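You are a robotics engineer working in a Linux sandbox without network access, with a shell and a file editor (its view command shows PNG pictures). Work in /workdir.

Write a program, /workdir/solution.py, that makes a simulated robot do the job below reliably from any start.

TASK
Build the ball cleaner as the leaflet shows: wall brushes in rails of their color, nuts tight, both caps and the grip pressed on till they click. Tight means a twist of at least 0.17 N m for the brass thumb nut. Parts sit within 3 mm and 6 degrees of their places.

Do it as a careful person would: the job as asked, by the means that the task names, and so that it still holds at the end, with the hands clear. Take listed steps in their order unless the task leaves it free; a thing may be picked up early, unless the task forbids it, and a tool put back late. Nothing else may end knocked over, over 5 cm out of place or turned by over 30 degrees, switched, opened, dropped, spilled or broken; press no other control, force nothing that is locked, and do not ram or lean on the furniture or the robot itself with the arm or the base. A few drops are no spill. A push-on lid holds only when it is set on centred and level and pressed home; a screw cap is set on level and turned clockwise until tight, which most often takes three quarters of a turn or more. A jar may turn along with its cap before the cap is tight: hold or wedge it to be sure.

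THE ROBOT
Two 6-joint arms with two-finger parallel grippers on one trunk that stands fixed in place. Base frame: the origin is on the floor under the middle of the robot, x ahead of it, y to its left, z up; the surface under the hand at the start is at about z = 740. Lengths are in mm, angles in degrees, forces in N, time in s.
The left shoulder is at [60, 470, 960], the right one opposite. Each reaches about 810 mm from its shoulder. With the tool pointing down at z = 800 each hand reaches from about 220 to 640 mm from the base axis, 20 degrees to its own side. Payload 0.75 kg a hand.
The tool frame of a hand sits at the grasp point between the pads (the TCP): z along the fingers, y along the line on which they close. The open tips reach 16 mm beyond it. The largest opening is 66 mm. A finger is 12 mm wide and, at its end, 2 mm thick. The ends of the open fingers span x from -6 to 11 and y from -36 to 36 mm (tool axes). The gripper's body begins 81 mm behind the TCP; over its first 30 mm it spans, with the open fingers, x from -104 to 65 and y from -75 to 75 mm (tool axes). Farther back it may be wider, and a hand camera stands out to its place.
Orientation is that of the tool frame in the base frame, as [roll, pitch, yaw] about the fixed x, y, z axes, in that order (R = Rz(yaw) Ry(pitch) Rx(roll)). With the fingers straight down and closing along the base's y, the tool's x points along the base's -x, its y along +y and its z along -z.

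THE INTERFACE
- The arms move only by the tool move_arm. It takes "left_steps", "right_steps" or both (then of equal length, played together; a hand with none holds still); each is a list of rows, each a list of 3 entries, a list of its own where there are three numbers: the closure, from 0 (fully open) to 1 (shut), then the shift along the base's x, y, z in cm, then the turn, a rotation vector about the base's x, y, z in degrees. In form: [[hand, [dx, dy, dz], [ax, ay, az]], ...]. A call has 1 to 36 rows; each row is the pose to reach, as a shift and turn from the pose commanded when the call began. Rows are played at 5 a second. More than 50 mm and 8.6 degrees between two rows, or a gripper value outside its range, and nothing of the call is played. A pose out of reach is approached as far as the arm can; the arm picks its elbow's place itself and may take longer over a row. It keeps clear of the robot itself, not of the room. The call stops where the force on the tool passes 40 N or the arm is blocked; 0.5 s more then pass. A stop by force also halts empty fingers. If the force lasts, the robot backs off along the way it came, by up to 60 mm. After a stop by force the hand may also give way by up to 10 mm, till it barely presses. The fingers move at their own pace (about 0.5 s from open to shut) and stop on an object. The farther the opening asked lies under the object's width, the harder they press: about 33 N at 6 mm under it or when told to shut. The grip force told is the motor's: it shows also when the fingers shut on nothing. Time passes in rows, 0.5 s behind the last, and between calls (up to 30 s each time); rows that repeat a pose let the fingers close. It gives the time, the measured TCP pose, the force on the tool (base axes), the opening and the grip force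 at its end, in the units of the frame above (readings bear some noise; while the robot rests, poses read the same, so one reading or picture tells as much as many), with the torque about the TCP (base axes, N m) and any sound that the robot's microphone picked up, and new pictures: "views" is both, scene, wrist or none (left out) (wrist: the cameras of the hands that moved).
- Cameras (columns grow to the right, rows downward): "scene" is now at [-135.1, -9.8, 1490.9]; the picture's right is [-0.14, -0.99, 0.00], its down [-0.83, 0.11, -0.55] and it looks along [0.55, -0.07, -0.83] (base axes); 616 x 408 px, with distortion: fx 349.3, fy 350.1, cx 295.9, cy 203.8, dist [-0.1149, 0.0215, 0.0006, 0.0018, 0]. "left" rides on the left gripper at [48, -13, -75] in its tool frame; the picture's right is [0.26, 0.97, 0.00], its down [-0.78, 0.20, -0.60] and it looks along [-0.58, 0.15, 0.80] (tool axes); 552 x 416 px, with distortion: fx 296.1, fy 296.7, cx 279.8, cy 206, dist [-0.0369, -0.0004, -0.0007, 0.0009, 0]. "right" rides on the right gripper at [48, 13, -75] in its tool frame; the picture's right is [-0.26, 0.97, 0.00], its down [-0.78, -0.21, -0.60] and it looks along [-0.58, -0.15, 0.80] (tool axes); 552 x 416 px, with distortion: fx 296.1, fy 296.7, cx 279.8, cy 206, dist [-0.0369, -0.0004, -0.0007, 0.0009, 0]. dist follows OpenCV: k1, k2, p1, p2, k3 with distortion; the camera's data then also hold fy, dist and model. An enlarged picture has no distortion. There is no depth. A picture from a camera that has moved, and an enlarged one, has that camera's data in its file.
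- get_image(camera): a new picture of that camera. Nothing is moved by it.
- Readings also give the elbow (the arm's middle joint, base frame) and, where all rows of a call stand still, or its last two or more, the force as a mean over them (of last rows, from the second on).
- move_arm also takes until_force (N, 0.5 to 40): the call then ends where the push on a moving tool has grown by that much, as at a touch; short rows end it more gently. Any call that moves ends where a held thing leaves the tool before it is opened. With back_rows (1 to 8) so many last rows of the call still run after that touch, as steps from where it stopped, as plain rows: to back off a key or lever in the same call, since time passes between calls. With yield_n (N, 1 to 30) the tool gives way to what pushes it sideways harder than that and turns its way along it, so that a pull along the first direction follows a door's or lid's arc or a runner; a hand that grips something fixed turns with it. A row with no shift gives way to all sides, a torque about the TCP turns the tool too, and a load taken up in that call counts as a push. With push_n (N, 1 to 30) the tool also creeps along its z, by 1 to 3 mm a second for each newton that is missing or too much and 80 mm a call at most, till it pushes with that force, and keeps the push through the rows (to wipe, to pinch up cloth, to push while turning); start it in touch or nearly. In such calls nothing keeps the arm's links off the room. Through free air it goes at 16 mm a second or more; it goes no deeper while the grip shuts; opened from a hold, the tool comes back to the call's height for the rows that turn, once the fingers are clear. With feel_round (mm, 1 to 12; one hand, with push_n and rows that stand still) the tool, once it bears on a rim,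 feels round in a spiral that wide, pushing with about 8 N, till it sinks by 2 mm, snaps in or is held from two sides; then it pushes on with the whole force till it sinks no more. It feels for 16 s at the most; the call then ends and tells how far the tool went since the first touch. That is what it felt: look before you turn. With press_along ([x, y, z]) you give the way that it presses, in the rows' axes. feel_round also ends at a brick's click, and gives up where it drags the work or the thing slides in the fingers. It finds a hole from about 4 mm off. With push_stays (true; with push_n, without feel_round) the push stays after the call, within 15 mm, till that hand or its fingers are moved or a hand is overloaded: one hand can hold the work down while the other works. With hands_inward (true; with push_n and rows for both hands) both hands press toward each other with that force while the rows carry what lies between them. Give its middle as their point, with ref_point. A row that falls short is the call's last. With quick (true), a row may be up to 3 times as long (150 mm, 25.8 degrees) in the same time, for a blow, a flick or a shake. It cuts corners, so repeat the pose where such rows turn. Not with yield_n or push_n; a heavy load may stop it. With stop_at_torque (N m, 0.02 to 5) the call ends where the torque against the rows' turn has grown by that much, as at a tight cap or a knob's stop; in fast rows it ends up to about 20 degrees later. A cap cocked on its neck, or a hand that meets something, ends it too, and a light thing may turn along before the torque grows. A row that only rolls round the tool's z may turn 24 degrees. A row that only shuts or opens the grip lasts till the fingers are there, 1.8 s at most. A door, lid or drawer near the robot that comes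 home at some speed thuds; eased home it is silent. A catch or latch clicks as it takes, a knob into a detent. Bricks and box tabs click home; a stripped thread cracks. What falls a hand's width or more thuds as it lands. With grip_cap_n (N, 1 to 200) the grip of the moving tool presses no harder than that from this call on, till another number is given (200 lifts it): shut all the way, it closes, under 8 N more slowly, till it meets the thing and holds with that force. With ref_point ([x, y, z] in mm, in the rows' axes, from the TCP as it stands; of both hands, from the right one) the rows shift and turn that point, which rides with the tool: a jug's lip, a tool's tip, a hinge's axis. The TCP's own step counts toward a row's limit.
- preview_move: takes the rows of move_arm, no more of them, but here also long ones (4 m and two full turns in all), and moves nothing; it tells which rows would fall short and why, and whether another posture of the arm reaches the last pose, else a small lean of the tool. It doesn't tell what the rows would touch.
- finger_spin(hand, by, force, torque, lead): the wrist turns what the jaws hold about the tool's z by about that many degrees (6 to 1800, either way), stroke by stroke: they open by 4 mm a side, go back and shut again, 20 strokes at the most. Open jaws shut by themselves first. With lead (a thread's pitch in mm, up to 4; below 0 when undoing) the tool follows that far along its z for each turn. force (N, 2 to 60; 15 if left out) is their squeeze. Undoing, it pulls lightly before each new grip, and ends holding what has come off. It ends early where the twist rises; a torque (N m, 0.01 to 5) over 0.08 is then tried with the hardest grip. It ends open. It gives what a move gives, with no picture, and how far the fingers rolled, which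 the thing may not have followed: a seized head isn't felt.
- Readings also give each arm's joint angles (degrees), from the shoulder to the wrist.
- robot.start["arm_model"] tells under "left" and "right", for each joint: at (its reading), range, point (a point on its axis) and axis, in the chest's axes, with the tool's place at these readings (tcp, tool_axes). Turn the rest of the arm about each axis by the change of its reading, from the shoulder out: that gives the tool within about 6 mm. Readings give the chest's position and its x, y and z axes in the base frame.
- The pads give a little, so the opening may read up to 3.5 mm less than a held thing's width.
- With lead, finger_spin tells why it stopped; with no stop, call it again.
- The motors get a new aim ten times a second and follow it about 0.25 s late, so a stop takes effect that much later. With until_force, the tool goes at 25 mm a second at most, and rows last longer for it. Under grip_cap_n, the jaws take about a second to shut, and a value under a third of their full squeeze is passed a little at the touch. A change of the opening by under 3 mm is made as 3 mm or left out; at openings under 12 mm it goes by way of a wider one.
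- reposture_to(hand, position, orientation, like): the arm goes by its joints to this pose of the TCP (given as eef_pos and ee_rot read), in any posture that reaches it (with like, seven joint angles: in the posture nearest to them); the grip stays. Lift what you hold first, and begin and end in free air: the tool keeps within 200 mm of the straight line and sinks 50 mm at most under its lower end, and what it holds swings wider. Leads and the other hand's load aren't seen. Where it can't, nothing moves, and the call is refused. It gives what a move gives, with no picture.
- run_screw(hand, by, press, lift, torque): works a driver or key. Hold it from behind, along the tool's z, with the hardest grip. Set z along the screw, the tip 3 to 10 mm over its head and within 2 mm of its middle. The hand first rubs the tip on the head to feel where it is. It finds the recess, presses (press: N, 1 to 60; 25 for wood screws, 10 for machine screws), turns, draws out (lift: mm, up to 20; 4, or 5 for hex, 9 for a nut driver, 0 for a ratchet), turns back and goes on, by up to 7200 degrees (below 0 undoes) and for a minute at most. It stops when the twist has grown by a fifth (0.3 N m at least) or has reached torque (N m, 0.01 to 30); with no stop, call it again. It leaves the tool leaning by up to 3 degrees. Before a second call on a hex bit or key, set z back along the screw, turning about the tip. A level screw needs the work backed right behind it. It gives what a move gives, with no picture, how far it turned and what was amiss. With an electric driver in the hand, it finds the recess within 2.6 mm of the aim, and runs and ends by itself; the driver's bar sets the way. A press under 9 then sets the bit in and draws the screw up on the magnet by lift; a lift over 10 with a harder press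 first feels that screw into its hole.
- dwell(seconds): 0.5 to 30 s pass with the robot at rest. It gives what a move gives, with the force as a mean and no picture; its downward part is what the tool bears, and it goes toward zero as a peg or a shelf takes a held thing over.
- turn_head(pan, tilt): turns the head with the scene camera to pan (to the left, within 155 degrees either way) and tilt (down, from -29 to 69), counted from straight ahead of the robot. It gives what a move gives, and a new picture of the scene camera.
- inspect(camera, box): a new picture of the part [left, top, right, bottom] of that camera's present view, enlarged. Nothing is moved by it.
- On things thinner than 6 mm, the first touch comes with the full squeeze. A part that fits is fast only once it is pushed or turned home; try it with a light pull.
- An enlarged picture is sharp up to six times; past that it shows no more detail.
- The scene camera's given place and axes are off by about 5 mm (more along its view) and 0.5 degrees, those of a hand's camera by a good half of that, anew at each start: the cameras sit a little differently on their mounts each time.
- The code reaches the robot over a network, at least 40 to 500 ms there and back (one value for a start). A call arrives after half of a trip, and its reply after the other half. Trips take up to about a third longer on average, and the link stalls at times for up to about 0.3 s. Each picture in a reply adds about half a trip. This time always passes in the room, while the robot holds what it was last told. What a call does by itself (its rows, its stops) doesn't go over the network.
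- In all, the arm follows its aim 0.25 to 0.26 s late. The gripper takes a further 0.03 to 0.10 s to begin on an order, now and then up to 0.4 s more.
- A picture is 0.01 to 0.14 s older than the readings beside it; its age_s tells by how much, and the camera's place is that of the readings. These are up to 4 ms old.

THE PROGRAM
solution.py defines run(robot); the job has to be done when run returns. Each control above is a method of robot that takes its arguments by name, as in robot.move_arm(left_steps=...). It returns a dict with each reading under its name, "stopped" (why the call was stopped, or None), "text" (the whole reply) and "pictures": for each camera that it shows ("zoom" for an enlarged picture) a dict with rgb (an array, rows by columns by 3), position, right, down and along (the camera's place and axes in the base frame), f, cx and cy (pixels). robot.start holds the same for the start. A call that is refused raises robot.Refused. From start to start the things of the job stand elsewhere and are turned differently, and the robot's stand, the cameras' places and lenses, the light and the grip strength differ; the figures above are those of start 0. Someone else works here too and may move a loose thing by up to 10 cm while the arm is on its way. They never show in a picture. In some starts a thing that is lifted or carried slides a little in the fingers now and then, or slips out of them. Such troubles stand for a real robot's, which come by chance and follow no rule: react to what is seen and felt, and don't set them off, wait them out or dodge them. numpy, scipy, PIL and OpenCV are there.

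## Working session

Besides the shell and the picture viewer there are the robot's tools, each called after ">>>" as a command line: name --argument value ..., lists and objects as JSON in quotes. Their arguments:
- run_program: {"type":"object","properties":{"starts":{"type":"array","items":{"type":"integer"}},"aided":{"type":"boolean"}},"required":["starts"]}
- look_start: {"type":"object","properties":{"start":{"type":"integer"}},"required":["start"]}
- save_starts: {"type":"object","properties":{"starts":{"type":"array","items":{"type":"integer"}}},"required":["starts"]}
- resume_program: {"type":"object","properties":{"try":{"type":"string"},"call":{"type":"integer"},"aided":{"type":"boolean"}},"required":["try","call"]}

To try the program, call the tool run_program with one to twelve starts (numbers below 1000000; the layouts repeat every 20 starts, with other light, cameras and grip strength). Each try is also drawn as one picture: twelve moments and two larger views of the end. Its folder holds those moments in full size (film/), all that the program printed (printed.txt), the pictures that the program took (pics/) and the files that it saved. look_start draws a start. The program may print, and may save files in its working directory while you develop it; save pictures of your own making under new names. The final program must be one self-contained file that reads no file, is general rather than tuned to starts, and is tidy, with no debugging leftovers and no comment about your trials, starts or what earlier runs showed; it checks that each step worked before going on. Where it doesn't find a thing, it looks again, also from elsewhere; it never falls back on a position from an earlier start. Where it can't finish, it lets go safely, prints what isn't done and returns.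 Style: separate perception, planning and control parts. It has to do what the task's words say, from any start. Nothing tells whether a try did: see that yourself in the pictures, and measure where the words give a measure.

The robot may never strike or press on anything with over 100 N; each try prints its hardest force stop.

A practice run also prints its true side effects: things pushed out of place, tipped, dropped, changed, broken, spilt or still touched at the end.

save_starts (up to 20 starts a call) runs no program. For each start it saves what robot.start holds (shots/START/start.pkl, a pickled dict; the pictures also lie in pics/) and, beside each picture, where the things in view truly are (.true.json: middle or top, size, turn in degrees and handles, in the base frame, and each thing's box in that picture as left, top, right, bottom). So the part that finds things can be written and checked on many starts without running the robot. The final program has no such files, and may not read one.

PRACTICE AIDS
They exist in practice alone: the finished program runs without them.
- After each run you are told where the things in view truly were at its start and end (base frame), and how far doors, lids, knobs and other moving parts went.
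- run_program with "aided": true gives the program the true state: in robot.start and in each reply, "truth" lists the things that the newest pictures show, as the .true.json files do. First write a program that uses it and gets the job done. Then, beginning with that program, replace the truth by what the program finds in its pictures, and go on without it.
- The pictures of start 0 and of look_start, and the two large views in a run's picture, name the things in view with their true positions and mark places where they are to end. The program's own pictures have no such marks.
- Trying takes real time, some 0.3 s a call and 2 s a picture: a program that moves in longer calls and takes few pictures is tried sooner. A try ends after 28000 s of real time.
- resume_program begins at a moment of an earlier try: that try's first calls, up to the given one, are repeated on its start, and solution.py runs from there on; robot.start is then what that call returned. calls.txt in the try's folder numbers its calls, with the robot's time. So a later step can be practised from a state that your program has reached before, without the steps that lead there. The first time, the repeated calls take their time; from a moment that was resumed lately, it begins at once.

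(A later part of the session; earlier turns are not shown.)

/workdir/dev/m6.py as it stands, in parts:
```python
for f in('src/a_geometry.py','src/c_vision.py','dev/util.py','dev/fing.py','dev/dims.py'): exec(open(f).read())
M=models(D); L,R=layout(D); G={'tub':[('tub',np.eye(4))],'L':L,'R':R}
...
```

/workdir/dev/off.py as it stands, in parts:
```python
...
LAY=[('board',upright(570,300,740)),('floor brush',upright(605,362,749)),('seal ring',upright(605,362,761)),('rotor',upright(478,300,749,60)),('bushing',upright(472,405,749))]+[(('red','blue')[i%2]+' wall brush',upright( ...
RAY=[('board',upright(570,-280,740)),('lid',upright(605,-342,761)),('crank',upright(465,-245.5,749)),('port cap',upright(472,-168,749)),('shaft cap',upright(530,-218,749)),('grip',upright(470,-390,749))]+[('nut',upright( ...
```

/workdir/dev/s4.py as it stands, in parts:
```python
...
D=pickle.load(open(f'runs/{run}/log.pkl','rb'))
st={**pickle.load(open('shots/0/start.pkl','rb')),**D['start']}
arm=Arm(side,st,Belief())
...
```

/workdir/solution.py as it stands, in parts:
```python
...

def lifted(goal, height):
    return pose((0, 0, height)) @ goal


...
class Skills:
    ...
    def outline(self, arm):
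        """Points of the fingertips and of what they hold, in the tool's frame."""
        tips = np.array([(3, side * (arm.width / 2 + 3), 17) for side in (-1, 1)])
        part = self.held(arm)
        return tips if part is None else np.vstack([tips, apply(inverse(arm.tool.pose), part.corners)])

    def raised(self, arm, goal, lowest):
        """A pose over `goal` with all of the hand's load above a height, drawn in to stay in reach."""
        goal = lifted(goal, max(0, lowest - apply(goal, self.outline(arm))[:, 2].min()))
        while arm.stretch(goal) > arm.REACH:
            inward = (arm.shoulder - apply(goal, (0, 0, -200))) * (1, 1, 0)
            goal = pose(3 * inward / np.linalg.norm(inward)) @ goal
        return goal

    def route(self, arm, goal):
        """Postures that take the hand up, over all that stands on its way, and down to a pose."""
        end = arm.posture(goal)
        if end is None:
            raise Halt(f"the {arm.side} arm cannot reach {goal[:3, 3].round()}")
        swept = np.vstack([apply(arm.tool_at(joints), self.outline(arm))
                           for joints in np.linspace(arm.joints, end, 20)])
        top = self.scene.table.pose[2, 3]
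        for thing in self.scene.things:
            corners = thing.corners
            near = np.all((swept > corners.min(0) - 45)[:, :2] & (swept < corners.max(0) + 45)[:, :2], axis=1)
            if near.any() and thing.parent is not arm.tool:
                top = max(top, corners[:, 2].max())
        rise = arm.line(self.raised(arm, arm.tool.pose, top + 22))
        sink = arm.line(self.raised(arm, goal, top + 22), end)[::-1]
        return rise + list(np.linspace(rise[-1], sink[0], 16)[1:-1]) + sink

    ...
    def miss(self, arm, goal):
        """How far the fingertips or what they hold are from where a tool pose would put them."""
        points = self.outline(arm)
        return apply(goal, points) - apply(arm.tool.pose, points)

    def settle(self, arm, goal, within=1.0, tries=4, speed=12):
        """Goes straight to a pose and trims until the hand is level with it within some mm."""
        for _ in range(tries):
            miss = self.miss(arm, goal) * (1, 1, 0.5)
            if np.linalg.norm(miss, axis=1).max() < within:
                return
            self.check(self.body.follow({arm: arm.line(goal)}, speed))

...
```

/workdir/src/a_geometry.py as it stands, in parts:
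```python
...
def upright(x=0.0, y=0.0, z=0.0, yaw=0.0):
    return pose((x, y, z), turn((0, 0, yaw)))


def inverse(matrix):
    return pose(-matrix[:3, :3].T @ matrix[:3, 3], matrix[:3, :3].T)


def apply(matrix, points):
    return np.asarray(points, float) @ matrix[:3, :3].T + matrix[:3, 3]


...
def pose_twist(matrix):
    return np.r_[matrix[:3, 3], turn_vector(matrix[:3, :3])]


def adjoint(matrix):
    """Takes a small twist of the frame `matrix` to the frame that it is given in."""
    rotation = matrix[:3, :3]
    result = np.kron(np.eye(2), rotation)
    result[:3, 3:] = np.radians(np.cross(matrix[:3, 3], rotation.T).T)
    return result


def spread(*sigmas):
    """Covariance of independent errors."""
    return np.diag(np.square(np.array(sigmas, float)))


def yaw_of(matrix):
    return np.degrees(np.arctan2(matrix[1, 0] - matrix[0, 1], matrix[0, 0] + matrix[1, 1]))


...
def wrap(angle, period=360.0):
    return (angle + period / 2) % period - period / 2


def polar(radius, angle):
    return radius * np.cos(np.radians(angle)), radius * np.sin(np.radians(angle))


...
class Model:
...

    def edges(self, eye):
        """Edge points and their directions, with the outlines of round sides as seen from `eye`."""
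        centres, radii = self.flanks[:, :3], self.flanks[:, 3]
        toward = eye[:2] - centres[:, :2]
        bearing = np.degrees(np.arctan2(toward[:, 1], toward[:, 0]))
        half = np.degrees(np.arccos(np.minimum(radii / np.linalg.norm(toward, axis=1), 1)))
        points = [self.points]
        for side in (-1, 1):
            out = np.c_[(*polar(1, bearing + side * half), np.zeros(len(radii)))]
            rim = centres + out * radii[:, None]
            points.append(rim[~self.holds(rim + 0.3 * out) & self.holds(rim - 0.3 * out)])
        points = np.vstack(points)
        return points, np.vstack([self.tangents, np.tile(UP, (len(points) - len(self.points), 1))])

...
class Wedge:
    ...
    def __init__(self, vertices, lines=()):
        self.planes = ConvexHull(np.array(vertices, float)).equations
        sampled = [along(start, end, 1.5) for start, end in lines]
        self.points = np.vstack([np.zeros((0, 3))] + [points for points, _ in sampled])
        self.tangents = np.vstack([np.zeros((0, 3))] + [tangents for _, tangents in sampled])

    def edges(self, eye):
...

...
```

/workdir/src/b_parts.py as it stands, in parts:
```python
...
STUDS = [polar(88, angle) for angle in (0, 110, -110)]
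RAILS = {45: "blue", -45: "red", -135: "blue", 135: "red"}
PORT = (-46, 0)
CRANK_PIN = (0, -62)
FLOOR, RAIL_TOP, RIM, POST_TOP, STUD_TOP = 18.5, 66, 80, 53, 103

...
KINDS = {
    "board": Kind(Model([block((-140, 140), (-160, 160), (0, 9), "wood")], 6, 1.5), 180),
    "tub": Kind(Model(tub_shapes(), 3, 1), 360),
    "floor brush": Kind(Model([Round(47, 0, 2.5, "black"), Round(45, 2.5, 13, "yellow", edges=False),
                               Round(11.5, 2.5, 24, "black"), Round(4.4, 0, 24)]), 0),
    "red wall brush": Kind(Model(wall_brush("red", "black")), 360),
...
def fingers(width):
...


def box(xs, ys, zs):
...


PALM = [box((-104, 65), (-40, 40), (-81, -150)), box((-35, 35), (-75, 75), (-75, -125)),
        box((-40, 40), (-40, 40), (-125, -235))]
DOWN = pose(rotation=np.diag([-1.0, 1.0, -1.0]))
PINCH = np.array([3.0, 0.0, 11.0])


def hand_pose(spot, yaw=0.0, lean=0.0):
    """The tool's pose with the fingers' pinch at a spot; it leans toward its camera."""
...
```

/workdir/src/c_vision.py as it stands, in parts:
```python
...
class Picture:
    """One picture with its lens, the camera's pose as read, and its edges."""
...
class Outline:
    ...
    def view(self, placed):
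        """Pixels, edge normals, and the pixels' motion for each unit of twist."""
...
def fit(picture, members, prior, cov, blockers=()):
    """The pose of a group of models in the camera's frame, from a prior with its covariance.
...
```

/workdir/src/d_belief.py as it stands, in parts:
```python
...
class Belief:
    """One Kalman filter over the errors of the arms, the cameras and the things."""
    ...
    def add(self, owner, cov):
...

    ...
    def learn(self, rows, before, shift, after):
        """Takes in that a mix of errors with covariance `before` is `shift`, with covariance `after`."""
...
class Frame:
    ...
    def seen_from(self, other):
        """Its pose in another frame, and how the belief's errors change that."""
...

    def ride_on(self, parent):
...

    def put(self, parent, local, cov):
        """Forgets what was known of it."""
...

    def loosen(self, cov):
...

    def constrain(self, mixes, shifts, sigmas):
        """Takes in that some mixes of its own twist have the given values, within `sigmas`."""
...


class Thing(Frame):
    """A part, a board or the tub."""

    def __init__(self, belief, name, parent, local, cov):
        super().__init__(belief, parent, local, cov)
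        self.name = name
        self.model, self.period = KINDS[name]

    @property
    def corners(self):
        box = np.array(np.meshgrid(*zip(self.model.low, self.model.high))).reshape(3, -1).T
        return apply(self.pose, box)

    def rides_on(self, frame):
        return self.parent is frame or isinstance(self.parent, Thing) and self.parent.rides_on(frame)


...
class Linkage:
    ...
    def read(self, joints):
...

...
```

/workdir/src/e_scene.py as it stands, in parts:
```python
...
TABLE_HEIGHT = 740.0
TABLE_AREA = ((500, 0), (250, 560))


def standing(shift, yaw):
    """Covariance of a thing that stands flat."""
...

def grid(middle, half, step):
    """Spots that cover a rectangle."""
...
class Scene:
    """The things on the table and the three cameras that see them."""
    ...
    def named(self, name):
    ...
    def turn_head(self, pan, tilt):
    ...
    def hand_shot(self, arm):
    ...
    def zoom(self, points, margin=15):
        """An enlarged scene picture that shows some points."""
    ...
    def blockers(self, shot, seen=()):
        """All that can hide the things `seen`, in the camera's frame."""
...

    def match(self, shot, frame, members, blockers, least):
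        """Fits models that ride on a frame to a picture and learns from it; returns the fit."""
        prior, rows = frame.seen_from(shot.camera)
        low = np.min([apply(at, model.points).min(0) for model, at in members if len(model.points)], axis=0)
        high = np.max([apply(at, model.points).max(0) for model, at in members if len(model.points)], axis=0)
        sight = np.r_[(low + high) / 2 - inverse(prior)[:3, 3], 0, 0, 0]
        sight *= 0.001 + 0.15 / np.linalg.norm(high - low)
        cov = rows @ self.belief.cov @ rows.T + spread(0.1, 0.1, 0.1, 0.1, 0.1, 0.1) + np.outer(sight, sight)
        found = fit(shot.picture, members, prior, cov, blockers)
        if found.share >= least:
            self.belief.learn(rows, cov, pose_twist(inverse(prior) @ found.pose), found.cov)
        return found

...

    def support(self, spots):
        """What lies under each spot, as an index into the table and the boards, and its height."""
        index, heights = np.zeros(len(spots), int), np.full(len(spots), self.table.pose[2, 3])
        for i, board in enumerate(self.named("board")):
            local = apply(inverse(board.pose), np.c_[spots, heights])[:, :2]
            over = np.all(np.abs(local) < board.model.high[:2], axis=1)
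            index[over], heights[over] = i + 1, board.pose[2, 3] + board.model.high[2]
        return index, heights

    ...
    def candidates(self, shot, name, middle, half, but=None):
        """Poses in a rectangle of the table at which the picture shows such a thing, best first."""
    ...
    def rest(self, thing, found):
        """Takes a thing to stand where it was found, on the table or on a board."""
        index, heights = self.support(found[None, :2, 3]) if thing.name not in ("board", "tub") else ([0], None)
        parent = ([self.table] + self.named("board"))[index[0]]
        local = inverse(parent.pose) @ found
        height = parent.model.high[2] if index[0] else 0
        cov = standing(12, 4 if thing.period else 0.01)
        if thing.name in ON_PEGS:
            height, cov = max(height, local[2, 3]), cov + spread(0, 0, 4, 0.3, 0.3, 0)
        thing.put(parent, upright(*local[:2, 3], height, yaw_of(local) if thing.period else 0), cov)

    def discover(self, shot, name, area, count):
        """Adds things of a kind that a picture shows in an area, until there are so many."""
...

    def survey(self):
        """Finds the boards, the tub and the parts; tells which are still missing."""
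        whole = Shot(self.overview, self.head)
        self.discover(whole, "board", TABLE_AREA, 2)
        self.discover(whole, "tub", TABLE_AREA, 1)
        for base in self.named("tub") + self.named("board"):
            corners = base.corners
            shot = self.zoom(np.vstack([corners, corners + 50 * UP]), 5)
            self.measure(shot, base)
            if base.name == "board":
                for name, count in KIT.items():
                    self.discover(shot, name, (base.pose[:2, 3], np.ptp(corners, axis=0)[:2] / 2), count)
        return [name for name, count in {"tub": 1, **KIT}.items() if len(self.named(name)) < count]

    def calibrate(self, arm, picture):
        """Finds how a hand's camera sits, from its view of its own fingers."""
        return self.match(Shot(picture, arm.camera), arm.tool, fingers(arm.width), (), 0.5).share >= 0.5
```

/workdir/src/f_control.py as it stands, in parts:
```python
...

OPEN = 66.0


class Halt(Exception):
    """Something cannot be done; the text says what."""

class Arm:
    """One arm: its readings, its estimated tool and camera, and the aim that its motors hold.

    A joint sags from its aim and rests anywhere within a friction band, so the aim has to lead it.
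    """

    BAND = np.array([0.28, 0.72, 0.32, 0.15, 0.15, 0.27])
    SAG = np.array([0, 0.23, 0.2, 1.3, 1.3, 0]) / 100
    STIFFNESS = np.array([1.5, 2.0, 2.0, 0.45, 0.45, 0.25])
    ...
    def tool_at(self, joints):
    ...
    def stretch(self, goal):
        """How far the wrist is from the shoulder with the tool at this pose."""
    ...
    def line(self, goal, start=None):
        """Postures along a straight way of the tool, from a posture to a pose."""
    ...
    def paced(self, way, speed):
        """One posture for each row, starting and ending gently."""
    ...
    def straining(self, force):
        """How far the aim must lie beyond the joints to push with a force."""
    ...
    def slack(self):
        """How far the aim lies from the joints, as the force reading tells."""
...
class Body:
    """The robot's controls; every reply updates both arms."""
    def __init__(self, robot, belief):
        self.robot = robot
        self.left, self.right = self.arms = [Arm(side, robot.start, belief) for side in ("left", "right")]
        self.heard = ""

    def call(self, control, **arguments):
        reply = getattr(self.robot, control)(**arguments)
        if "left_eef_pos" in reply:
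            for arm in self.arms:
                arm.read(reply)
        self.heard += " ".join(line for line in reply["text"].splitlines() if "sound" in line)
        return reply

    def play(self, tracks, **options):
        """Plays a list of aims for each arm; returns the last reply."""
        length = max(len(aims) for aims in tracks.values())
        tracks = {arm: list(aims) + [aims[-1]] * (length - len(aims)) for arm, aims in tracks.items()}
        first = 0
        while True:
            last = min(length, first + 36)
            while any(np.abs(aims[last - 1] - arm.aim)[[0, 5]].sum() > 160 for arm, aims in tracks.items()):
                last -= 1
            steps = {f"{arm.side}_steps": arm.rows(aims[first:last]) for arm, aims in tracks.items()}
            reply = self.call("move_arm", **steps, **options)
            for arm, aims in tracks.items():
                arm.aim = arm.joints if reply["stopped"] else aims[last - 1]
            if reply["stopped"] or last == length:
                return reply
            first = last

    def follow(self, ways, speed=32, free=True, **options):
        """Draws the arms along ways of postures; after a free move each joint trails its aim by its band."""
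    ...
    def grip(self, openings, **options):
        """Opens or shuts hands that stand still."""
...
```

```bash
cd /workdir; cp -r src /workdir/dev/src_v1; python3 - <<'EOF'
import re
def sub(f,a,b,n=1):
    s=open(f).read(); assert s.count(a)>=1,(f,a); open(f,'w').write(s.replace(a,b) if n==0 else s.replace(a,b,n))
sub('src/b_parts.py','= 18.5, 66, 80, 53, 103','= 16, 66, 80, 53, 103')
sub('src/b_parts.py','''        box((-40, 40), (-40, 40), (-125, -235))]''','''        box((-40, 40), (-40, 40), (-125, -235)), box((35, 70), (-35, 35), (-62, -90))]''')
sub('src/a_geometry.py','''        self.planes = ConvexHull(np.array(vertices, float)).equations
''','''        self.vertices = np.array(vertices, float)
        self.planes = ConvexHull(self.vertices).equations
''')
sub('src/a_geometry.py','''    def edges(self, eye):
        return self.points, self.tangents
''','''    def edges(self, eye):
        return self.points, self.tangents

    def meets(self, points, margin):
        return np.any(np.all(points @ self.planes[:, :3].T + self.planes[:, 3] < margin, axis=1))
''')
sub('src/d_belief.py','''    """A part, a board or the tub."""
''','''    """A part, a board or the tub; `doubt` is the covariance of how it may shift unnoticed."""
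''')
sub('src/d_belief.py','''        self.model, self.period = KINDS[name]
''','''        self.model, self.period = KINDS[name]
        self.doubt = cov

    @property
    def root(self):
        """The lowest thing of the stack that it stands in."""
        return self.parent.root if isinstance(self.parent, Thing) else self
''')
s=open('src/e_scene.py').read()
a=s.index('    def match(self'); b=s.index('    def support(self')
s=s[:a]+'''    def match(self, shot, frame, members, blockers, doubt=None):
        """Fits models that ride on a frame to a picture and learns from a good fit; returns the fit.

        Where the frame fits clearly better once `doubt` is allowed for, it is taken to have shifted.
        """
        prior, rows = frame.seen_from(shot.camera)
        points = np.vstack([apply(at, model.points) for model, at in members])
        sight = np.r_[(points.min(0) + points.max(0)) / 2 - inverse(prior)[:3, 3], 0, 0, 0]
        sight *= 0.001 + 0.15 / np.linalg.norm(np.ptp(points, axis=0))
        cov = rows @ self.belief.cov @ rows.T + spread(0.1, 0.1, 0.1, 0.1, 0.1, 0.1) + np.outer(sight, sight)
        found = fit(shot.picture, members, prior, cov, blockers)
        if doubt is not None and found.share < 0.8 and found.count >= ENOUGH_POINTS:
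            shifted = fit(shot.picture, members, prior, cov + doubt, blockers)
            if shifted.share > max(found.share + 0.08, GOOD_SHARE) and shifted.count >= ENOUGH_POINTS:
                frame.loosen(doubt)
                found, cov = shifted, cov + doubt
        if found.share >= GOOD_SHARE:
            self.belief.learn(rows, cov, pose_twist(inverse(prior) @ found.pose), found.cov)
        return found

    def measure(self, shot, thing):
        """Measures a thing with all that rides on it; tells whether it is there, or None if it is hidden."""
        group = [thing] + [other for other in self.things if other.rides_on(thing)]
        members = [(member.model, inverse(thing.pose) @ member.pose) for member in group]
        found = self.match(shot, thing, members, self.blockers(shot, group), thing.doubt)
        return True if found.share >= GOOD_SHARE else False if found.count >= ENOUGH_POINTS else None

'''+s[b:]
s=s.replace('''TABLE_AREA = ((500, 0), (250, 560))
''','''TABLE_AREA = ((500, 0), (250, 560))
GOOD_SHARE, ENOUGH_POINTS = 0.48, 25
''')
s=s.replace('''        thing.put(parent, upright(*local[:2, 3], height, yaw_of(local) if thing.period else 0), cov)
''','''        thing.put(parent, upright(*local[:2, 3], height, yaw_of(local) if thing.period else 0), cov)
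        thing.doubt = standing(4, 3 if thing.period else 0.01)
''')
s=s.replace("fingers(arm.width), (), 0.5).share >= 0.5","fingers(arm.width), ()).share >= GOOD_SHARE")
s=s.replace('''    def survey(self):''','''    def rediscover(self, shot, thing, reach):
        """Looks for a thing within some distance of where it was; tells whether it was found."""
        for _, colour, share, found in self.candidates(shot, thing.name, thing.pose[:2, 3], (reach, reach), thing):
            others = [other for other in self.named(thing.name) if other is not thing]
            if colour > 0.5 and share > 0.5 and all(np.linalg.norm((found - o.pose)[:3, 3]) > 20 for o in others):
                self.rest(thing, found)
                return bool(self.measure(shot, thing))
        return False

    def survey(self):''')
open('src/e_scene.py','w').write(s)

sub('src/f_control.py','''class Arm:''','''class Mishap(Halt):
    """Something did not go as expected, and is worth another try."""


class Arm:''')
sub('src/f_control.py','''                arm.aim = arm.joints if reply["stopped"] else aims[last - 1]''','''                arm.aim = arm.joints + arm.slack() if reply["stopped"] else aims[last - 1]''')
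sub('src/f_control.py','''        self.heard += " ".join(line for line in reply["text"].splitlines() if "sound" in line)''','''        self.clicks += reply["text"].count("click")''')
sub('src/f_control.py','''        self.heard = ""''','''        self.clicks = 0''')
EOF
cat > src/g_skills.py <<'EOF'
# =============================================================================
# Control: moves that are guided by pictures
# =============================================================================

# Sideways offsets at which a part is tried on its seat, one after another.
PROBES = [(0, 0), (0, 0), (0, 0)] + [polar(0.8 + 0.1 * i, 137.5 * i) for i in range(7)]


class Skills:
    """Carrying, taking, setting in, pressing and screwing, on top of the arms and the scene."""

    def __init__(self, body, scene):
        self.body, self.scene = body, scene

    def held(self, arm):
        return next((thing for thing in self.scene.things if thing.parent is arm.tool), None)

    def outline(self, arm):
        """Points of the fingertips and of what they hold, in the tool's frame."""
        tips = np.array([(3, side * (arm.width / 2 + 3), 17) for side in (-1, 1)])
        part = self.held(arm)
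        return tips if part is None else np.vstack([tips, apply(inverse(arm.tool.pose), part.corners)])

    def raised(self, arm, goal, lowest):
        """A pose over `goal` with all of the hand's load above a height, drawn in to stay in reach."""
        goal = lifted(goal, max(0, lowest - apply(goal, self.outline(arm))[:, 2].min()))
        while arm.stretch(goal) > arm.REACH:
            inward = (arm.shoulder - apply(goal, (0, 0, -200))) * (1, 1, 0)
            goal = pose(3 * inward / np.linalg.norm(inward)) @ goal
        return goal

    def route(self, arm, goal):
        """Postures that take the hand up, over all that stands on its way, and down to a pose."""
        end = arm.posture(goal)
        if end is None:
            raise Mishap(f"the {arm.side} arm cannot reach {goal[:3, 3].round()}")
        swept = np.vstack([apply(arm.tool_at(joints), self.outline(arm))
                           for joints in np.linspace(arm.joints, end, 20)])
        top = self.scene.table.pose[2, 3]
        for thing in self.scene.things:
            corners = thing.corners
            near = np.all((swept > corners.min(0) - 45)[:, :2] & (swept < corners.max(0) + 45)[:, :2], axis=1)
            if near.any() and thing.parent is not arm.tool:
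                top = max(top, corners[:, 2].max())
        rise = arm.line(self.raised(arm, arm.tool.pose, top + 22))
        sink = arm.line(self.raised(arm, goal, top + 22), end)[::-1]
        return rise + list(np.linspace(rise[-1], sink[0], 16)[1:-1]) + sink

    def parking(self, arms):
        """Ways to the side of the table for those of some arms that are not there."""
        goals = {arm: hand_pose((340, arm.sign * 540, 960)) for arm in arms}
        return {arm: self.route(arm, goal) for arm, goal in goals.items()
                if np.linalg.norm((arm.tool.pose - goal)[:3, 3]) > 60}

    def move(self, ways, speed=32, **options):
        """Follows ways, and checks that nothing stopped the arms and that they still hold their loads."""
        stopped = self.body.follow(ways, speed, **options)["stopped"] if ways else None
        for arm in ways:
            part = self.held(arm)
            if part is not None and arm.width < part.grasp.width - 6:
                raise Mishap(f"the {part.name} slipped out of the fingers")
        if stopped:
            raise Mishap(f"a move was stopped: {stopped}")

    def park(self):
        self.move(self.parking(self.body.arms))

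    def travel(self, arm, goal):
        """Takes a hand to a pose, with the other one out of its way."""
        ways = self.parking([other for other in self.body.arms if other is not arm])
        if arm.sign * goal[1, 3] < 120:
            self.move(ways)
            ways = {}
        self.move({arm: self.route(arm, goal), **ways})

    def miss(self, arm, goal):
        """How far the fingertips or what they hold are from where a tool pose would put them."""
        points = self.outline(arm)
        return apply(goal, points) - apply(arm.tool.pose, points)

    def settle(self, arm, goal, within=1.0, tries=3):
        """Goes straight to a pose and trims until the hand is level with it within some mm."""
        for _ in range(tries):
            if np.linalg.norm(self.miss(arm, goal) * (1, 1, 0.4), axis=1).max() < within:
                return
            self.move({arm: arm.line(goal)}, 12)

    def rise(self, arm, height):
        self.move({arm: arm.line(self.raised(arm, lifted(arm.tool.pose, height), 0))}, 12)

    def look(self, arm, *things):
        """Measures things, and first what they stand on; large loads are seen from the head as well."""
        shots, load = [self.scene.hand_shot(arm)], self.held(arm)
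        if load in things and np.ptp(load.corners, axis=0).max() > 140:
            shots.append(self.scene.zoom(np.vstack([thing.corners for thing in things if isinstance(thing, Thing)])))
        things = [thing for thing in things if isinstance(thing, Thing)]
        order = list(dict.fromkeys([thing.root for thing in things] + things))
        seen = [{thing: self.scene.measure(shot, thing) for thing in order} for shot in shots]
        for thing in things:
            if not any(view[thing] for view in seen) and any(view[thing] is False for view in seen):
                raise Mishap(f"the {thing.name} is not where it was")

    def pinch(self, arm, thing, grasp):
        """Shuts the fingers on a thing."""
        arm.opening = grasp.opening
        above = min(thing.model.high[2] - grasp.spot[2], 14) + 12
        self.travel(arm, lifted(thing.pose @ grasp.tool, above + 25))
        self.look(arm, thing)
        self.settle(arm, lifted(thing.pose @ grasp.tool, above), 2.0)
        self.look(arm, thing)
        self.settle(arm, thing.pose @ grasp.tool, 1.2)
        self.body.grip({arm: 0})
        thing.root.loosen(standing(1.5, 0.5))
        if abs(arm.width + 1.3 - grasp.width) > 4:
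            raise Mishap(f"the fingers missed the {thing.name}")

    def take(self, arm, part, grasp):
        """Takes a part and lifts it straight up, off what holds it."""
        self.pinch(arm, part, grasp)
        part.ride_on(arm.tool)
        to_part = adjoint(grasp.frame)
        part.grasp, part.doubt = grasp, to_part @ spread(3, 0.3, 3, 1, 6, 2) @ to_part.T
        part.loosen(to_part @ spread(0.7, 3, 0.7, 3, 1.5, 3 if grasp.flat else 1) @ to_part.T)
        off = pose_twist(inverse(grasp.frame) @ grasp.tool @ part.local @ grasp.frame)
        fixed = [1, 3, 5] if grasp.flat else [1, 3]
        part.constrain(adjoint(inverse(grasp.frame))[fixed], -off[fixed], [0.25, 0.7, 1.0][:len(fixed)])
        self.rise(arm, 28)
        self.look(arm, part)

    def lower(self, arm, part, place, aside):
        """Lowers a held part toward its seat in short steps, so that it never bears hard on anything."""
        while True:
            height = max(place.height_of(part) - 10, place.leave - 4)
            self.move({arm: arm.line(place.tool_for(part, height, aside))}, 5, free=False)
            if place.height_of(part) > height + 3.5 or height == place.leave - 4:
                return place.height_of(part)

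    def insert(self, arm, part, place):
        """Brings a held part over its seat and down into it; where it catches, it is lifted and tried anew."""
        self.travel(arm, place.tool_for(part, place.entry + 22))
        part.loosen(0.03 * part.doubt)
        self.look(arm, place.base, part)
        height = place.entry
        for aside in PROBES:
            self.settle(arm, place.tool_for(part, height + 7), 1.5, 2)
            self.look(arm, place.base, part)
            self.settle(arm, place.tool_for(part, height + 3, aside), 0.6)
            height = min(self.lower(arm, part, place, aside), place.entry + 3)
            if height < place.leave + 2.5:
                return
            part.loosen(0.03 * part.doubt)
        raise Mishap(f"the {part.name} does not go in")

    def press(self, arm, goal):
        """Pushes straight down toward a pose, harder and harder; tells whether it clicked."""
        clicks, posture = self.body.clicks, arm.line(goal)[-1]
        for force in (12, 20, 27, 34):
            aim = posture + arm.straining((0, 0, -force))
            stopped = self.body.play({arm: [*np.linspace(arm.aim, aim, 5)[1:], aim]})["stopped"]
            if stopped or self.body.clicks > clicks:
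                break
        self.body.play({arm: np.linspace(arm.aim, arm.joints, 5)[1:]})
        return self.body.clicks > clicks

    def screw(self, arm):
        """Runs a held nut down its stud; tells whether it got tight."""
        for _ in range(5):
            reply = self.body.call("finger_spin", hand=arm.side, by=1080, force=15, torque=0.25, lead=1.0)
            arm.aim, arm.opening = arm.joints + arm.slack(), arm.width
            if reply["stopped"] or "tight" in reply["text"] or "twist" in reply["text"]:
                return True
        return False

    def release(self, arm, part, place):
        """Lets go of a part, backs off, and measures how it sits."""
        self.body.grip({arm: min(OPEN, part.grasp.width + 8)})
        part.put(place.base, place.seat, spread(0.7, 0.7, 2, 1, 1, 2 if part.period else 0.01))
        part.doubt = spread(2, 2, 5, 3, 3, 5 if part.period else 0.01)
        part.root.loosen(standing(0.7, 0.3))
        self.rise(arm, part.model.high[2] - part.grasp.spot[2] + 25)
        self.look(arm, part)

    def drag(self, arm, tub, grasp, goal):
        """Slides the tub over the table by its wall."""
        self.pinch(arm, tub, grasp)
        tool = goal @ grasp.tool
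        self.move({arm: arm.line(tool)}, 14, free=False)
        for _ in range(3):
            if np.linalg.norm((arm.tool.pose - tool)[:2, 3]) > 8:
                lag = 0.9 * (arm.aim - arm.joints)
                self.body.play({arm: [joints + lag for joints in arm.paced(arm.line(tool), 8)]})
        self.body.play({arm: np.linspace(arm.aim, arm.joints, 5)[1:]})
        moved = inverse(tub.parent.pose) @ arm.tool.pose @ inverse(grasp.tool)
        tub.put(tub.parent, upright(*moved[:2, 3], 0, yaw_of(moved)), standing(8, 6))
        self.body.grip({arm: grasp.opening})
        self.rise(arm, 40)
        self.look(arm, tub)


EOF
cat > src/ea_plan.py <<'EOF'
# =============================================================================
# Planning: where each part goes, and how it is held on the way
# =============================================================================


def lifted(goal, height):
    return pose((0, 0, height)) @ goal


class Grasp(namedtuple("Grasp", "spot yaw lean width flat")):
    """How a part is held, in its own frame; `flat` faces also fix its turn in the fingers."""

    @property
    def frame(self):
        return upright(*self.spot, self.yaw)

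    @property
    def tool(self):
        return hand_pose(self.spot, self.yaw, self.lean)

    @property
    def opening(self):
        return min(OPEN, self.width + 18)


class Place(namedtuple("Place", "base seat entry leave")):
    """A seat on a base; a part meets it at the height `entry`, and is brought down to `leave`."""

    @property
    def pose(self):
        return self.base.pose @ self.seat

    def height_of(self, part):
        return (inverse(self.pose) @ part.pose)[2, 3]

    def tool_for(self, part, height, aside=(0, 0)):
        """The tool's pose that holds a part at a height over the seat."""
        return self.pose @ pose((*aside, height)) @ inverse(part.local)


def grasps(spots, width, flat=False, leans=(0, 10, 20, 30, 40), best=0):
    """Grasps with their costs, from spots given as (spot, yaw, cost)."""
    return [(cost + abs(lean - best) / 10, Grasp(spot, yaw, lean, width, flat))
            for spot, yaw, cost in spots for lean in leans]


def all_round(height):
    return [((0, 0, height), yaw, 0) for yaw in range(0, 360, 20)]


BRUSH_GRASPS = grasps([((-1, 0, 55), 0, 0), ((1, 0, 55), 180, 3)], 40, True, (-20, -10, 0, 10, 18, 26, 34, 42), 18)
GRASPS = {
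    "tub": grasps([((*polar(74.5, 180), 68), -90, 0)], 9, True, (15,)),
    "floor brush": grasps(all_round(20), 23),
    "red wall brush": BRUSH_GRASPS,
    "blue wall brush": BRUSH_GRASPS,
    "rotor": grasps(all_round(60), 12),
    "seal ring": grasps([((*polar(74.5, ear + side * 24), 3), ear + side * 114, 0)
                         for ear in (0, 110, -110) for side in (-1, 1)], 9, True),
    "lid": grasps([((*PORT, 13), yaw, cost) for yaw, cost in ((30, 0), (-30, 0), (0, 1), (150, 2), (-150, 2))], 49),
    "nut": grasps(all_round(11), 25),
    "port cap": grasps(all_round(9), 58),
    "bushing": grasps(all_round(15), 30),
    "crank": grasps([((0, -16, 9), -90, 0), ((0, -16, 9), 90, 3)], 22.5, True),
    "shaft cap": grasps(all_round(9), 20.6),
    "grip": grasps(all_round(22), 21),
}

# A step sets a part on one of some seats of its base, and leaves it "loose", "pressed" or "screwed".
Step = namedtuple("Step", "part base seats entry leave finish")
LEAFLET = [
    Step("floor brush", "tub", [upright(z=FLOOR)], POST_TOP - FLOOR, 0, "loose"),
    *[Step(f"{colour} wall brush", "tub", [upright(*polar(62.75, angle), FLOOR, angle)
                                           for angle in RAILS if RAILS[angle] == colour], RAIL_TOP - FLOOR, 18, "loose")
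      for colour in ("red", "blue", "red", "blue")],
    Step("rotor", "tub", [upright(z=40)], POST_TOP - 40, 0, "loose"),
    Step("seal ring", "tub", [upright(z=RIM)], STUD_TOP - RIM, 6, "loose"),
    Step("lid", "tub", [upright(z=85)], STUD_TOP - 85, 0, "loose"),
    *[Step("nut", "tub", [upright(*at, 90) for at in STUDS], STUD_TOP - 90, 11, "screwed")] * 3,
    Step("port cap", "lid", [upright(*PORT, 6)], 11, 7, "pressed"),
    Step("bushing", "rotor", [upright(z=43)], 45, 0, "loose"),
    Step("crank", "rotor", [upright(z=69)], 19, 0, "loose"),
    Step("shaft cap", "rotor", [upright(z=81)], 7, 4, "pressed"),
    Step("grip", "crank", [upright(*CRANK_PIN, 12)], 24, 8, "pressed"),
]
WORKPLACE = upright(295, -35, 0, 5)

Plan = namedtuple("Plan", "arm grasp place")


class Planner:
    """Chooses the arm, the grasp and the seat, within reach and clear of all things."""

    def __init__(self, arms, scene):
        self.arms, self.scene = arms, scene

    def clear(self, tool, opening, but):
        """Tells whether the hand at a pose is free of the table, the boards and all things but one."""
        lumps = [(lump, tool @ at) for lump, at in fingers(opening)] + [(lump, tool) for lump in PALM]
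        corners = np.vstack([apply(at, lump.vertices) for lump, at in lumps])
        if np.any(corners[:, 2] < self.scene.support(corners[:, :2])[1] - 1):
            return False
        points = np.vstack([apply(thing.pose, thing.model.points) for thing in self.scene.things
                            if thing is not but and thing.name != "board"])
        points = points[np.linalg.norm(points - tool[:3, 3], axis=1) < 180]
        return not any(lump.meets(apply(inverse(at), points), 1.5) for lump, at in lumps)

    def workable(self, arm, tool, rise, opening, but):
        """Tells whether an arm can come straight down to a pose from some height."""
        if max(arm.stretch(tool), arm.stretch(lifted(tool, rise))) > arm.REACH - 6:
            return False
        postures = [arm.posture(lifted(tool, height)) for height in (0, rise)]
        return all(joints is not None and abs(joints[5]) < 165 for joints in postures) \
            and self.clear(tool, opening, but)

    def awkwardness(self, arm, tool):
        """A cost for turning the wrist far and for reaching far."""
        away = tool[:3, 3] - arm.shoulder
        twist = wrap(yaw_of(tool @ DOWN) - np.degrees(np.arctan2(away[1], away[0])))
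        return (twist / 130) ** 2 + (arm.stretch(tool) / 600) ** 4

    def carry(self, part, start, places, choices):
        """The cheapest plan that takes a part from a pose to one of some places, or None."""
        turns = range(0, 360, 20) if not part.period else [0]
        places = [place._replace(seat=place.seat @ upright(yaw=yaw)) for place in places for yaw in turns]
        picks = [(cost + self.awkwardness(arm, start @ grasp.tool), arm, grasp) for arm in self.arms
                 for cost, grasp in choices if arm.stretch(start @ grasp.tool) < arm.REACH]
        best, least = None, np.inf
        for cost, arm, grasp in sorted(picks, key=lambda pick: pick[0]):
            if cost >= least or not self.workable(arm, start @ grasp.tool, 50, grasp.opening, part):
                continue
            ends = [(cost + self.awkwardness(arm, place.pose @ grasp.tool), place) for place in places]
            for total, place in sorted(ends, key=lambda end: end[0]):
                tool = lifted(place.pose @ grasp.tool, place.leave)
                if total < least and self.workable(arm, tool, place.entry + 22 - place.leave, grasp.width + 8, part):
                    best, least = Plan(arm, grasp, place), total
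        return best

    def free_spots(self, part):
        """Spots on the bare table with room for a part and a hand, those between the arms first."""
        spots = grid((370, 0), (120, 360), 30)
        size = np.abs(np.r_[part.model.low[:2], part.model.high[:2]]).max()
        for thing in self.scene.things:
            if thing is not part:
                local = apply(inverse(thing.pose), np.c_[spots, np.full(len(spots), thing.pose[2, 3])])[:, :2]
                outside = np.maximum(np.maximum(thing.model.low[:2] - local, local - thing.model.high[:2]), 0)
                spots = spots[np.linalg.norm(outside, axis=1) > size + (20 if thing.name == "board" else 45)]
        return sorted(spots, key=lambda spot: np.linalg.norm(spot - part.pose[:2, 3]))

    def plan(self, part, step):
        """A plan that carries a part to its seat, or else to a spot from where it can be carried there."""
        base = self.scene.named(step.base)[0]
        taken = [other.local[:2, 3] for other in self.scene.named(part.name) if other.parent is base]
        places = [Place(base, seat, step.entry, step.leave) for seat in step.seats
                  if all(np.linalg.norm(seat[:2, 3] - spot) > 15 for spot in taken)]
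        choices = GRASPS[part.name]
        final = choices
        if step.finish == "screwed":
            final = [(cost, grasp._replace(spot=apply(grasp.frame, (-PINCH[0], 0, 0))))
                     for cost, grasp in choices if grasp.lean == 0]
        direct = self.carry(part, part.pose, places, final)
        if direct:
            return direct
        for spot in self.free_spots(part)[:40]:
            for yaw in range(0, 360, 90) if part.period else [0]:
                stop = Place(self.scene.table, upright(*spot, 0, yaw), 0, 0)
                first = self.carry(part, stop.pose, places, final) and self.carry(part, part.pose, [stop], choices)
                if first:
                    return first
        raise Halt(f"no hand can bring the {part.name} to its seat")


EOF
python3 - <<'EOF'
s=open('/workdir/src/f_control.py').read()
a=s.index('OPEN = 66.0'); b=s.index('class Arm:')
blk=s[a:b]
open('/workdir/src/f_control.py','w').write(s[:a].rstrip('\n')+'\n\n\n'+s[b:])
p=open('/workdir/src/b_parts.py').read()
p=p.replace('PINCH = np.array([3.0, 0.0, 11.0])\n','PINCH = np.array([3.0, 0.0, 11.0])\nOPEN = 66.0\n')
open('/workdir/src/b_parts.py','w').write(p)
q=open('/workdir/src/ea_plan.py').read()
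q=q.replace('def lifted(goal',blk.replace('OPEN = 66.0\n\n\n','')+'def lifted(goal',1)
open('/workdir/src/ea_plan.py','w').write(q)
EOF
ls src; cat dev/off.py dev/c2.py
```

```text
a_geometry.py
b_parts.py
c_vision.py
d_belief.py
e_scene.py
ea_plan.py
f_control.py
g_skills.py
import glob,json,pickle,time,sys,os
for f in sorted(glob.glob('/workdir/src/*.py')): exec(compile(open(f).read(),f,'exec'))
np.set_printoptions(precision=2,suppress=True,linewidth=170)
def load(f):
    j=json.load(open(f[:-4]+'.json')); j['rgb']=cv2.imread(f)[:,:,::-1].copy(); return Picture(j)
def camcov(Tcb,st,sr):
    A=adjoint(inverse(Tcb)); return A@spread(st,st,st,sr,sr,sr)@A.T
def draw(pic,items,scale=2,box=None,gamma=0.8):
    im=(255*(pic.rgb[:,:,::-1]/255.)**gamma).astype(np.uint8)
    x0,y0,x1,y1=box or (0,0,*pic.size)
    im=cv2.resize(im[y0:y1,x0:x1],None,fx=scale,fy=scale,interpolation=cv2.INTER_CUBIC)
    for members,T,bl,col in items:
        o=Outline(pic,members,T,bl,limit=3000)
        for u,v in pic.project(apply(T,o.points)):
            cv2.circle(im,(int(((u-x0+.5)*scale-.5)*4),int(((v-y0+.5)*scale-.5)*4)),4,col,-1,cv2.LINE_AA,2)
    return im
LAY=[('board',upright(570,300,740)),('floor brush',upright(605,362,749)),('seal ring',upright(605,362,761)),('rotor',upright(478,300,749,60)),('bushing',upright(472,405,749))]+[(('red','blue')[i%2]+' wall brush',upright(465+70*i,185,749)) for i in range(4)]
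RAY=[('board',upright(570,-280,740)),('lid',upright(605,-342,761)),('crank',upright(465,-245.5,749)),('port cap',upright(472,-168,749)),('shaft cap',upright(530,-218,749)),('grip',upright(470,-390,749))]+[('nut',upright(545+65*i,-155,749)) for i in range(3)]
exec(open('dev/off.py').read())
class Fake:
    def __init__(s,st):
        s.start=pickle.load(open(f'shots/{st}/start.pkl','rb')); s.st=st; s.log=pickle.load(open(f'runs/007_start{st}/log.pkl','rb'))['log']
    def turn_head(s,**k):
        r=dict(s.log[1]['reply']); r['pictures']={'scene':{**r['pictures']['scene'],'rgb':cv2.imread(f'runs/007_start{s.st}/pics/002_scene.png')[:,:,::-1].copy()}}; return r
for st in map(int,sys.argv[1:]):
    b=Belief(); body=Body(Fake(st),b); sc=Scene(body,b); sc.turn_head(0,46); print('white',sc.white)
    def show(name,shot,mid,half,n=1):
        t=time.time(); c=sc.candidates(shot,name,mid,half)
        print(f'{name:16s} {time.time()-t:.1f}s',' | '.join(f'{col:.2f} {sh:.2f} ({T[0,3]:.0f},{T[1,3]:.0f},{T[2,3]:.0f},{yaw_of(T):.0f})' for _,col,sh,T in c[:3]))
        for _,_,_,T in c:
            if n and all(np.linalg.norm((T-o.pose)[:2,3])>20 for o in sc.named(name)): o=sc.add(name,sc.table,upright(T[0,3],T[1,3],T[2,3]-sc.table.pose[2,3] if name not in('board','tub') else 0,yaw_of(T)),standing(10,3)+spread(0,0,4*(name in ON_PEGS),0,0,0)); n-=1; sc.measure(shot,o); print('     ',o.local[:3,3].round(1),round(yaw_of(o.pose),1)) if name in ON_PEGS else 0
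    ov=Shot(sc.overview,sc.head)
    show('board',ov,(520,0),(200,480),2); show('tub',ov,(480,0),(200,400))
    for f,names in(('003',['seal ring','floor brush','rotor','red wall brush','blue wall brush','bushing']),('005',['lid','crank','port cap','grip','nut','shaft cap'])):
        shot=Shot(load(f'runs/007_start{st}/pics/{f}_zoom.png'),sc.head)
        sc.measure(shot,[o for o in sc.named('board') if (o.pose[1,3]>0)==(f=='003')][0])
        for n in names: show(n,shot,(570,300 if f=='003' else -280),(160,180),{'nut':3}.get(n,2 if 'wall' in n else 1))
```

```bash
cd /workdir; cat > src/h_job.py <<'EOF'
# =============================================================================
# The job: the leaflet's steps, each checked and tried again where needed
# =============================================================================


class Job:
    TRIES = 5

    def __init__(self, robot):
        belief = Belief()
        self.body = Body(robot, belief)
        self.scene = Scene(self.body, belief)
        self.planner = Planner(self.body.arms, self.scene)
        self.skills = Skills(self.body, self.scene)
        self.left_to_do = list(LEAFLET)

    def look_round(self):
        """Finds the kit, with the arms out of the way."""
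        for arm in self.body.arms:
            self.scene.calibrate(arm, Picture(self.body.robot.start["pictures"][arm.side]))
        self.skills.park()
        for pan, tilt in ((0, 46), (12, 52), (-12, 52)):
            self.scene.turn_head(pan, tilt)
            missing = self.scene.survey()
            if not missing:
                return
        raise Halt("cannot find: " + ", ".join(missing))

    def find_again(self, thing):
        """Makes sure where a thing is, and looks for it if it is gone from its place."""
        self.skills.park()
        shot = self.scene.zoom(thing.corners, 160)
        if self.scene.measure(shot, thing) or self.scene.rediscover(shot, thing, 130):
            return
        raise Halt(f"cannot find the {thing.name}")

    def fetch_tub(self):
        """Draws the tub to where both hands reach all of it from above."""
        tub, goal = self.scene.named("tub")[0], self.scene.table.pose @ WORKPLACE
        self.skills.drag(self.body.left, tub, GRASPS["tub"][0][1], goal)

    def fit(self, part, step):
        """One try at a step; tells whether the part is now in its seat."""
        arm, grasp, place = self.planner.plan(part, step)
        self.skills.take(arm, part, grasp)
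        self.skills.insert(arm, part, place)
        if place.base is self.scene.table:
            self.skills.release(arm, part, place)
            return False
        if step.finish == "pressed" and not self.skills.press(arm, place.tool_for(part, 0)):
            print(f"no click from the {part.name}")
        if step.finish == "screwed" and not self.skills.screw(arm):
            print("a nut did not get tight")
        self.skills.release(arm, part, place)
        return True

    def do(self, step):
        tub = self.scene.named("tub")[0]
        loose = [part for part in self.scene.named(step.part) if not part.rides_on(tub)]
        part = min(loose, key=lambda part: part.pose[0, 3])
        for _ in range(self.TRIES):
            if self.fit(part, step):
                return

    def build(self):
        self.look_round()
        self.fetch_tub()
        while self.left_to_do:
            self.do(self.left_to_do[0])
            self.left_to_do.pop(0)
        self.skills.park()


def run(robot):
    Job(robot).build()
EOF
cat > dev/p1.py <<'EOF'
exec(open('dev/off.py').read())
class Fake: start=pickle.load(open('shots/0/start.pkl','rb'))
def trial(x,y,yaw,verbose=False):
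    job=Job(Fake()); sc=job.scene
    for lay in (LAY,RAY):
        for n,T in lay:
            t=sc.add(n,sc.table,inverse(sc.table.pose)@T,np.eye(6)*1e-4)
    tub=sc.add('tub',sc.table,upright(x,y,0,yaw),np.eye(6)*1e-4)
    out=[]
    for step in LEAFLET:
        part=min([p for p in sc.named(step.part) if not p.rides_on(tub)],key=lambda p:p.pose[0,3])
        while True:
            t=time.time()
            try: arm,g,pl=job.planner.plan(part,step)
            except Halt as e: out.append('FAIL '+step.part); part.put(tub,step.seats[0],np.eye(6)*1e-4); break
            a,b=arm.posture(part.pose@g.tool),arm.posture(lifted(pl.pose@g.tool,pl.leave))
            if verbose: print(f'{part.name:16s} {arm.side} spot {np.round(g.spot)} yaw {g.yaw} lean {g.lean} J7 {a[5]:.0f} {b[5]:.0f} to {pl.pose[:3,3].round()} {yaw_of(pl.seat):.0f}  {time.time()-t:.1f}s')
            out.append(f'{arm.side[0]}{g.lean}'+('*' if pl.base is sc.table else ''))
            part.put(pl.base,pl.seat,np.eye(6)*1e-4)
            if pl.base is not sc.table: break
    print(x,y,yaw,' '.join(out))
trial(295,-35,5,True)
for a in sys.argv[1:]: trial(*eval(a))
EOF
python3 dev/p1.py 280,-20,5 310,-35,5 295,-50,5 295,-20,15 295,-35,-10 280,-50,5
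```

```text
floor brush      left spot [ 0  0 20] yaw 340 lean 0 J7 -9 -10 to [295. -35. 756.] -60  0.1s
red wall brush   left spot [-1  0 55] yaw 0 lean 18 J7 52 29 to [343. -75. 756.] -45  0.0s
blue wall brush  left spot [-1  0 55] yaw 0 lean 18 J7 43 -71 to [255. -83. 756.] -135  0.0s
red wall brush   left spot [-1  0 55] yaw 0 lean 18 J7 35 -156 to [247.   5. 756.] 135  0.0s
blue wall brush  left spot [-1  0 55] yaw 0 lean 34 J7 42 80 to [490.  90. 740.] 0  0.0s
blue wall brush  left spot [-1  0 55] yaw 0 lean 18 J7 54 118 to [335.  13. 756.] 45  0.0s
rotor            left spot [ 0  0 60] yaw 280 lean 0 J7 2 -10 to [295. -35. 780.] 0  0.0s
seal ring        left spot [ 5. 74.  3.] yaw -4 lean 0 J7 -1 62 to [295. -35. 820.] 0  0.0s
lid              right spot [-46   0  13] yaw 30 lean 0 J7 -16 31 to [295. -35. 825.] 0  0.0s
nut              right spot [-2. -2. 11.] yaw 40 lean 0 J7 -7 -6 to [ 272. -120.  830.] 20  0.0s
nut              right spot [ 0  0 11] yaw 20 lean 20 J7 14 -51 to [460. -60. 740.] 60  0.1s
nut              right spot [-3.  0. 11.] yaw 0 lean 0 J7 -14 9 to [383. -27. 830.] 40  0.1s
nut              right spot [ 0  0 11] yaw 20 lean 40 J7 19 -97 to [460. -60. 740.] 60  0.1s
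nut              right spot [-2.  2. 11.] yaw 320 lean 0 J7 26 4 to [258.  45. 830.] 100  0.1s
port cap         right spot [0 0 9] yaw 40 lean 0 J7 -4 1 to [249. -39. 831.] 20  0.1s
bushing          left spot [ 0  0 15] yaw 0 lean 0 J7 9 50 to [295. -35. 823.] -20  0.1s
crank            right spot [  0 -16   9] yaw -90 lean 0 J7 117 145 to [295. -35. 849.] 0  0.0s
shaft cap        right spot [0 0 9] yaw 20 lean 0 J7 8 -3 to [295. -35. 861.] 40  0.1s
grip             right spot [ 0  0 22] yaw 20 lean 0 J7 -9 -8 to [300. -97. 861.] 40  0.0s
295 -35 5 l0 l18 l18 l18 l34* l18 l0 l0 r0 r0 r20* r0 r40* r0 r0 l0 r0 r0 r0
280 -20 5 l0 l18 l18 l18 l34 l0 l0 r0 r0 r20* r0 r40* r0 r0 l0 r0 r0 r0
310 -35 5 l0 l18 l18 l18 l34* l18 l0 l0 r0 r0 r20* r0 r40* r0 r0 l10 r0 r0 r0
295 -50 5 l0 l26 l26 l18* l10 l34* l10 l10 l0 r0 r0 r20* r0 r40* r0 r0 l10 r0 r0 r0
295 -20 15 l0 l18 l18 l18 l34* l18 l0 l0 r0 r0 r20* r0 FAIL nut r0 l0 r0 r0 r0
295 -35 -10 l0 l18 l18 l-20 l34 l0 l0 r0 r0 r20* r0 r40* r0 r0 l0 r0 r0 r0
280 -50 5 l0 l18 l18 l18 l34* l18 l0 l0 r0 r0 r20* r0 r40* r0 r0 l10 r0 r0 r0
```

```bash
cd /workdir; sed -i 's/leans=(0, 10, 20, 30, 40)/leans=(0, 10, 18, 26, 34, 42)/' src/ea_plan.py; sed -i 's/part=min(\[p for p/part=max([p for p/' dev/p1.py; sed -i 's/part = min(loose/part = max(loose/' src/h_job.py; sed -i 's/^trial(295,-35,5,True)/trial(290,-25,3,True)/' dev/p1.py; python3 dev/p1.py 280,-15,5 305,-25,5 290,-40,5 305,-40,5 290,-25,12 290,-25,-8 280,-40,5 305,-10,5
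```

```text
floor brush      left spot [ 0  0 20] yaw 340 lean 0 J7 -9 8 to [290. -25. 756.] -40  0.1s
red wall brush   left spot [-1  0 55] yaw 0 lean 18 J7 35 27 to [337. -67. 756.] -45  0.0s
blue wall brush  left spot [-1  0 55] yaw 0 lean 34 J7 42 -90 to [248. -72. 756.] -135  0.0s
red wall brush   left spot [-1  0 55] yaw 0 lean 18 J7 52 -158 to [243.  17. 756.] 135  0.0s
blue wall brush  left spot [-1  0 55] yaw 0 lean 18 J7 43 117 to [332.  22. 756.] 45  0.0s
rotor            left spot [ 0  0 60] yaw 280 lean 0 J7 2 -12 to [290. -25. 780.] 0  0.0s
seal ring        left spot [ 5. 74.  3.] yaw -4 lean 0 J7 -1 60 to [290. -25. 820.] 0  0.0s
lid              right spot [-46   0  13] yaw 30 lean 0 J7 -16 34 to [290. -25. 825.] 0  0.0s
nut              right spot [ 0  0 11] yaw 20 lean 34 J7 14 -52 to [460. -60. 740.] 40  0.1s
nut              right spot [-3.  0. 11.] yaw 0 lean 0 J7 6 -3 to [ 264. -109.  830.] 60  0.1s
nut              right spot [ 0  0 11] yaw 20 lean 18 J7 13 -21 to [460. -60. 740.] 40  0.1s
nut              right spot [-3.  0. 11.] yaw 0 lean 0 J7 6 -8 to [378. -20. 830.] 60  0.1s
nut              right spot [-2. -2. 11.] yaw 40 lean 0 J7 -7 7 to [256.  56. 830.] 20  0.1s
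port cap         right spot [0 0 9] yaw 40 lean 0 J7 -4 4 to [244. -27. 831.] 20  0.1s
bushing          left spot [ 0  0 15] yaw 0 lean 0 J7 9 48 to [290. -25. 823.] -20  0.1s
crank            right spot [  0 -16   9] yaw -90 lean 0 J7 117 148 to [290. -25. 849.] 0  0.0s
shaft cap        right spot [0 0 9] yaw 20 lean 0 J7 8 -0 to [290. -25. 861.] 40  0.1s
grip             right spot [ 0  0 22] yaw 20 lean 0 J7 -9 -4 to [293. -87. 861.] 40  0.0s
290 -25 3 l0 l18 l34 l18 l18 l0 l0 r0 r34* r0 r18* r0 r0 r0 l0 r0 r0 r0
280 -15 5 l0 l18 l34 l18 l18 l0 l0 r0 r34* r0 r18* r0 r0 r0 l0 r0 r0 r0
305 -25 5 l0 l18 l34 l18 l18 l0 l0 r0 r34* r0 r18* r0 r0 r0 l0 r0 r0 r0
290 -40 5 l0 l18 l34 l18 l18 l0 l0 r0 r34* r0 r18* r0 r0 r0 l0 r0 r0 r0
305 -40 5 l0 l18 l34 l18 l18 l0 l0 r0 r34* r0 r18* r0 r0 r0 l10 r0 r0 r0
290 -25 12 l0 l18 l34 l18 l18 l0 l0 r0 r34* r0 r18* r0 r0 r0 l0 r0 r0 r0
290 -25 -8 l0 l18 l34 l0 l18 l0 l0 r0 r34* r0 r18* r0 r42* l0 r0 l0 r0 r0 r0
280 -40 5 l0 l18 l34 l18 l18 l0 l0 r0 r34* r0 r18* r0 r0 r0 l0 r0 r0 r0
305 -10 5 l0 l18 l34 l18 l18 l0 l0 r0 r34* r0 FAIL nut FAIL nut r0 l0 r0 r0 r0
```

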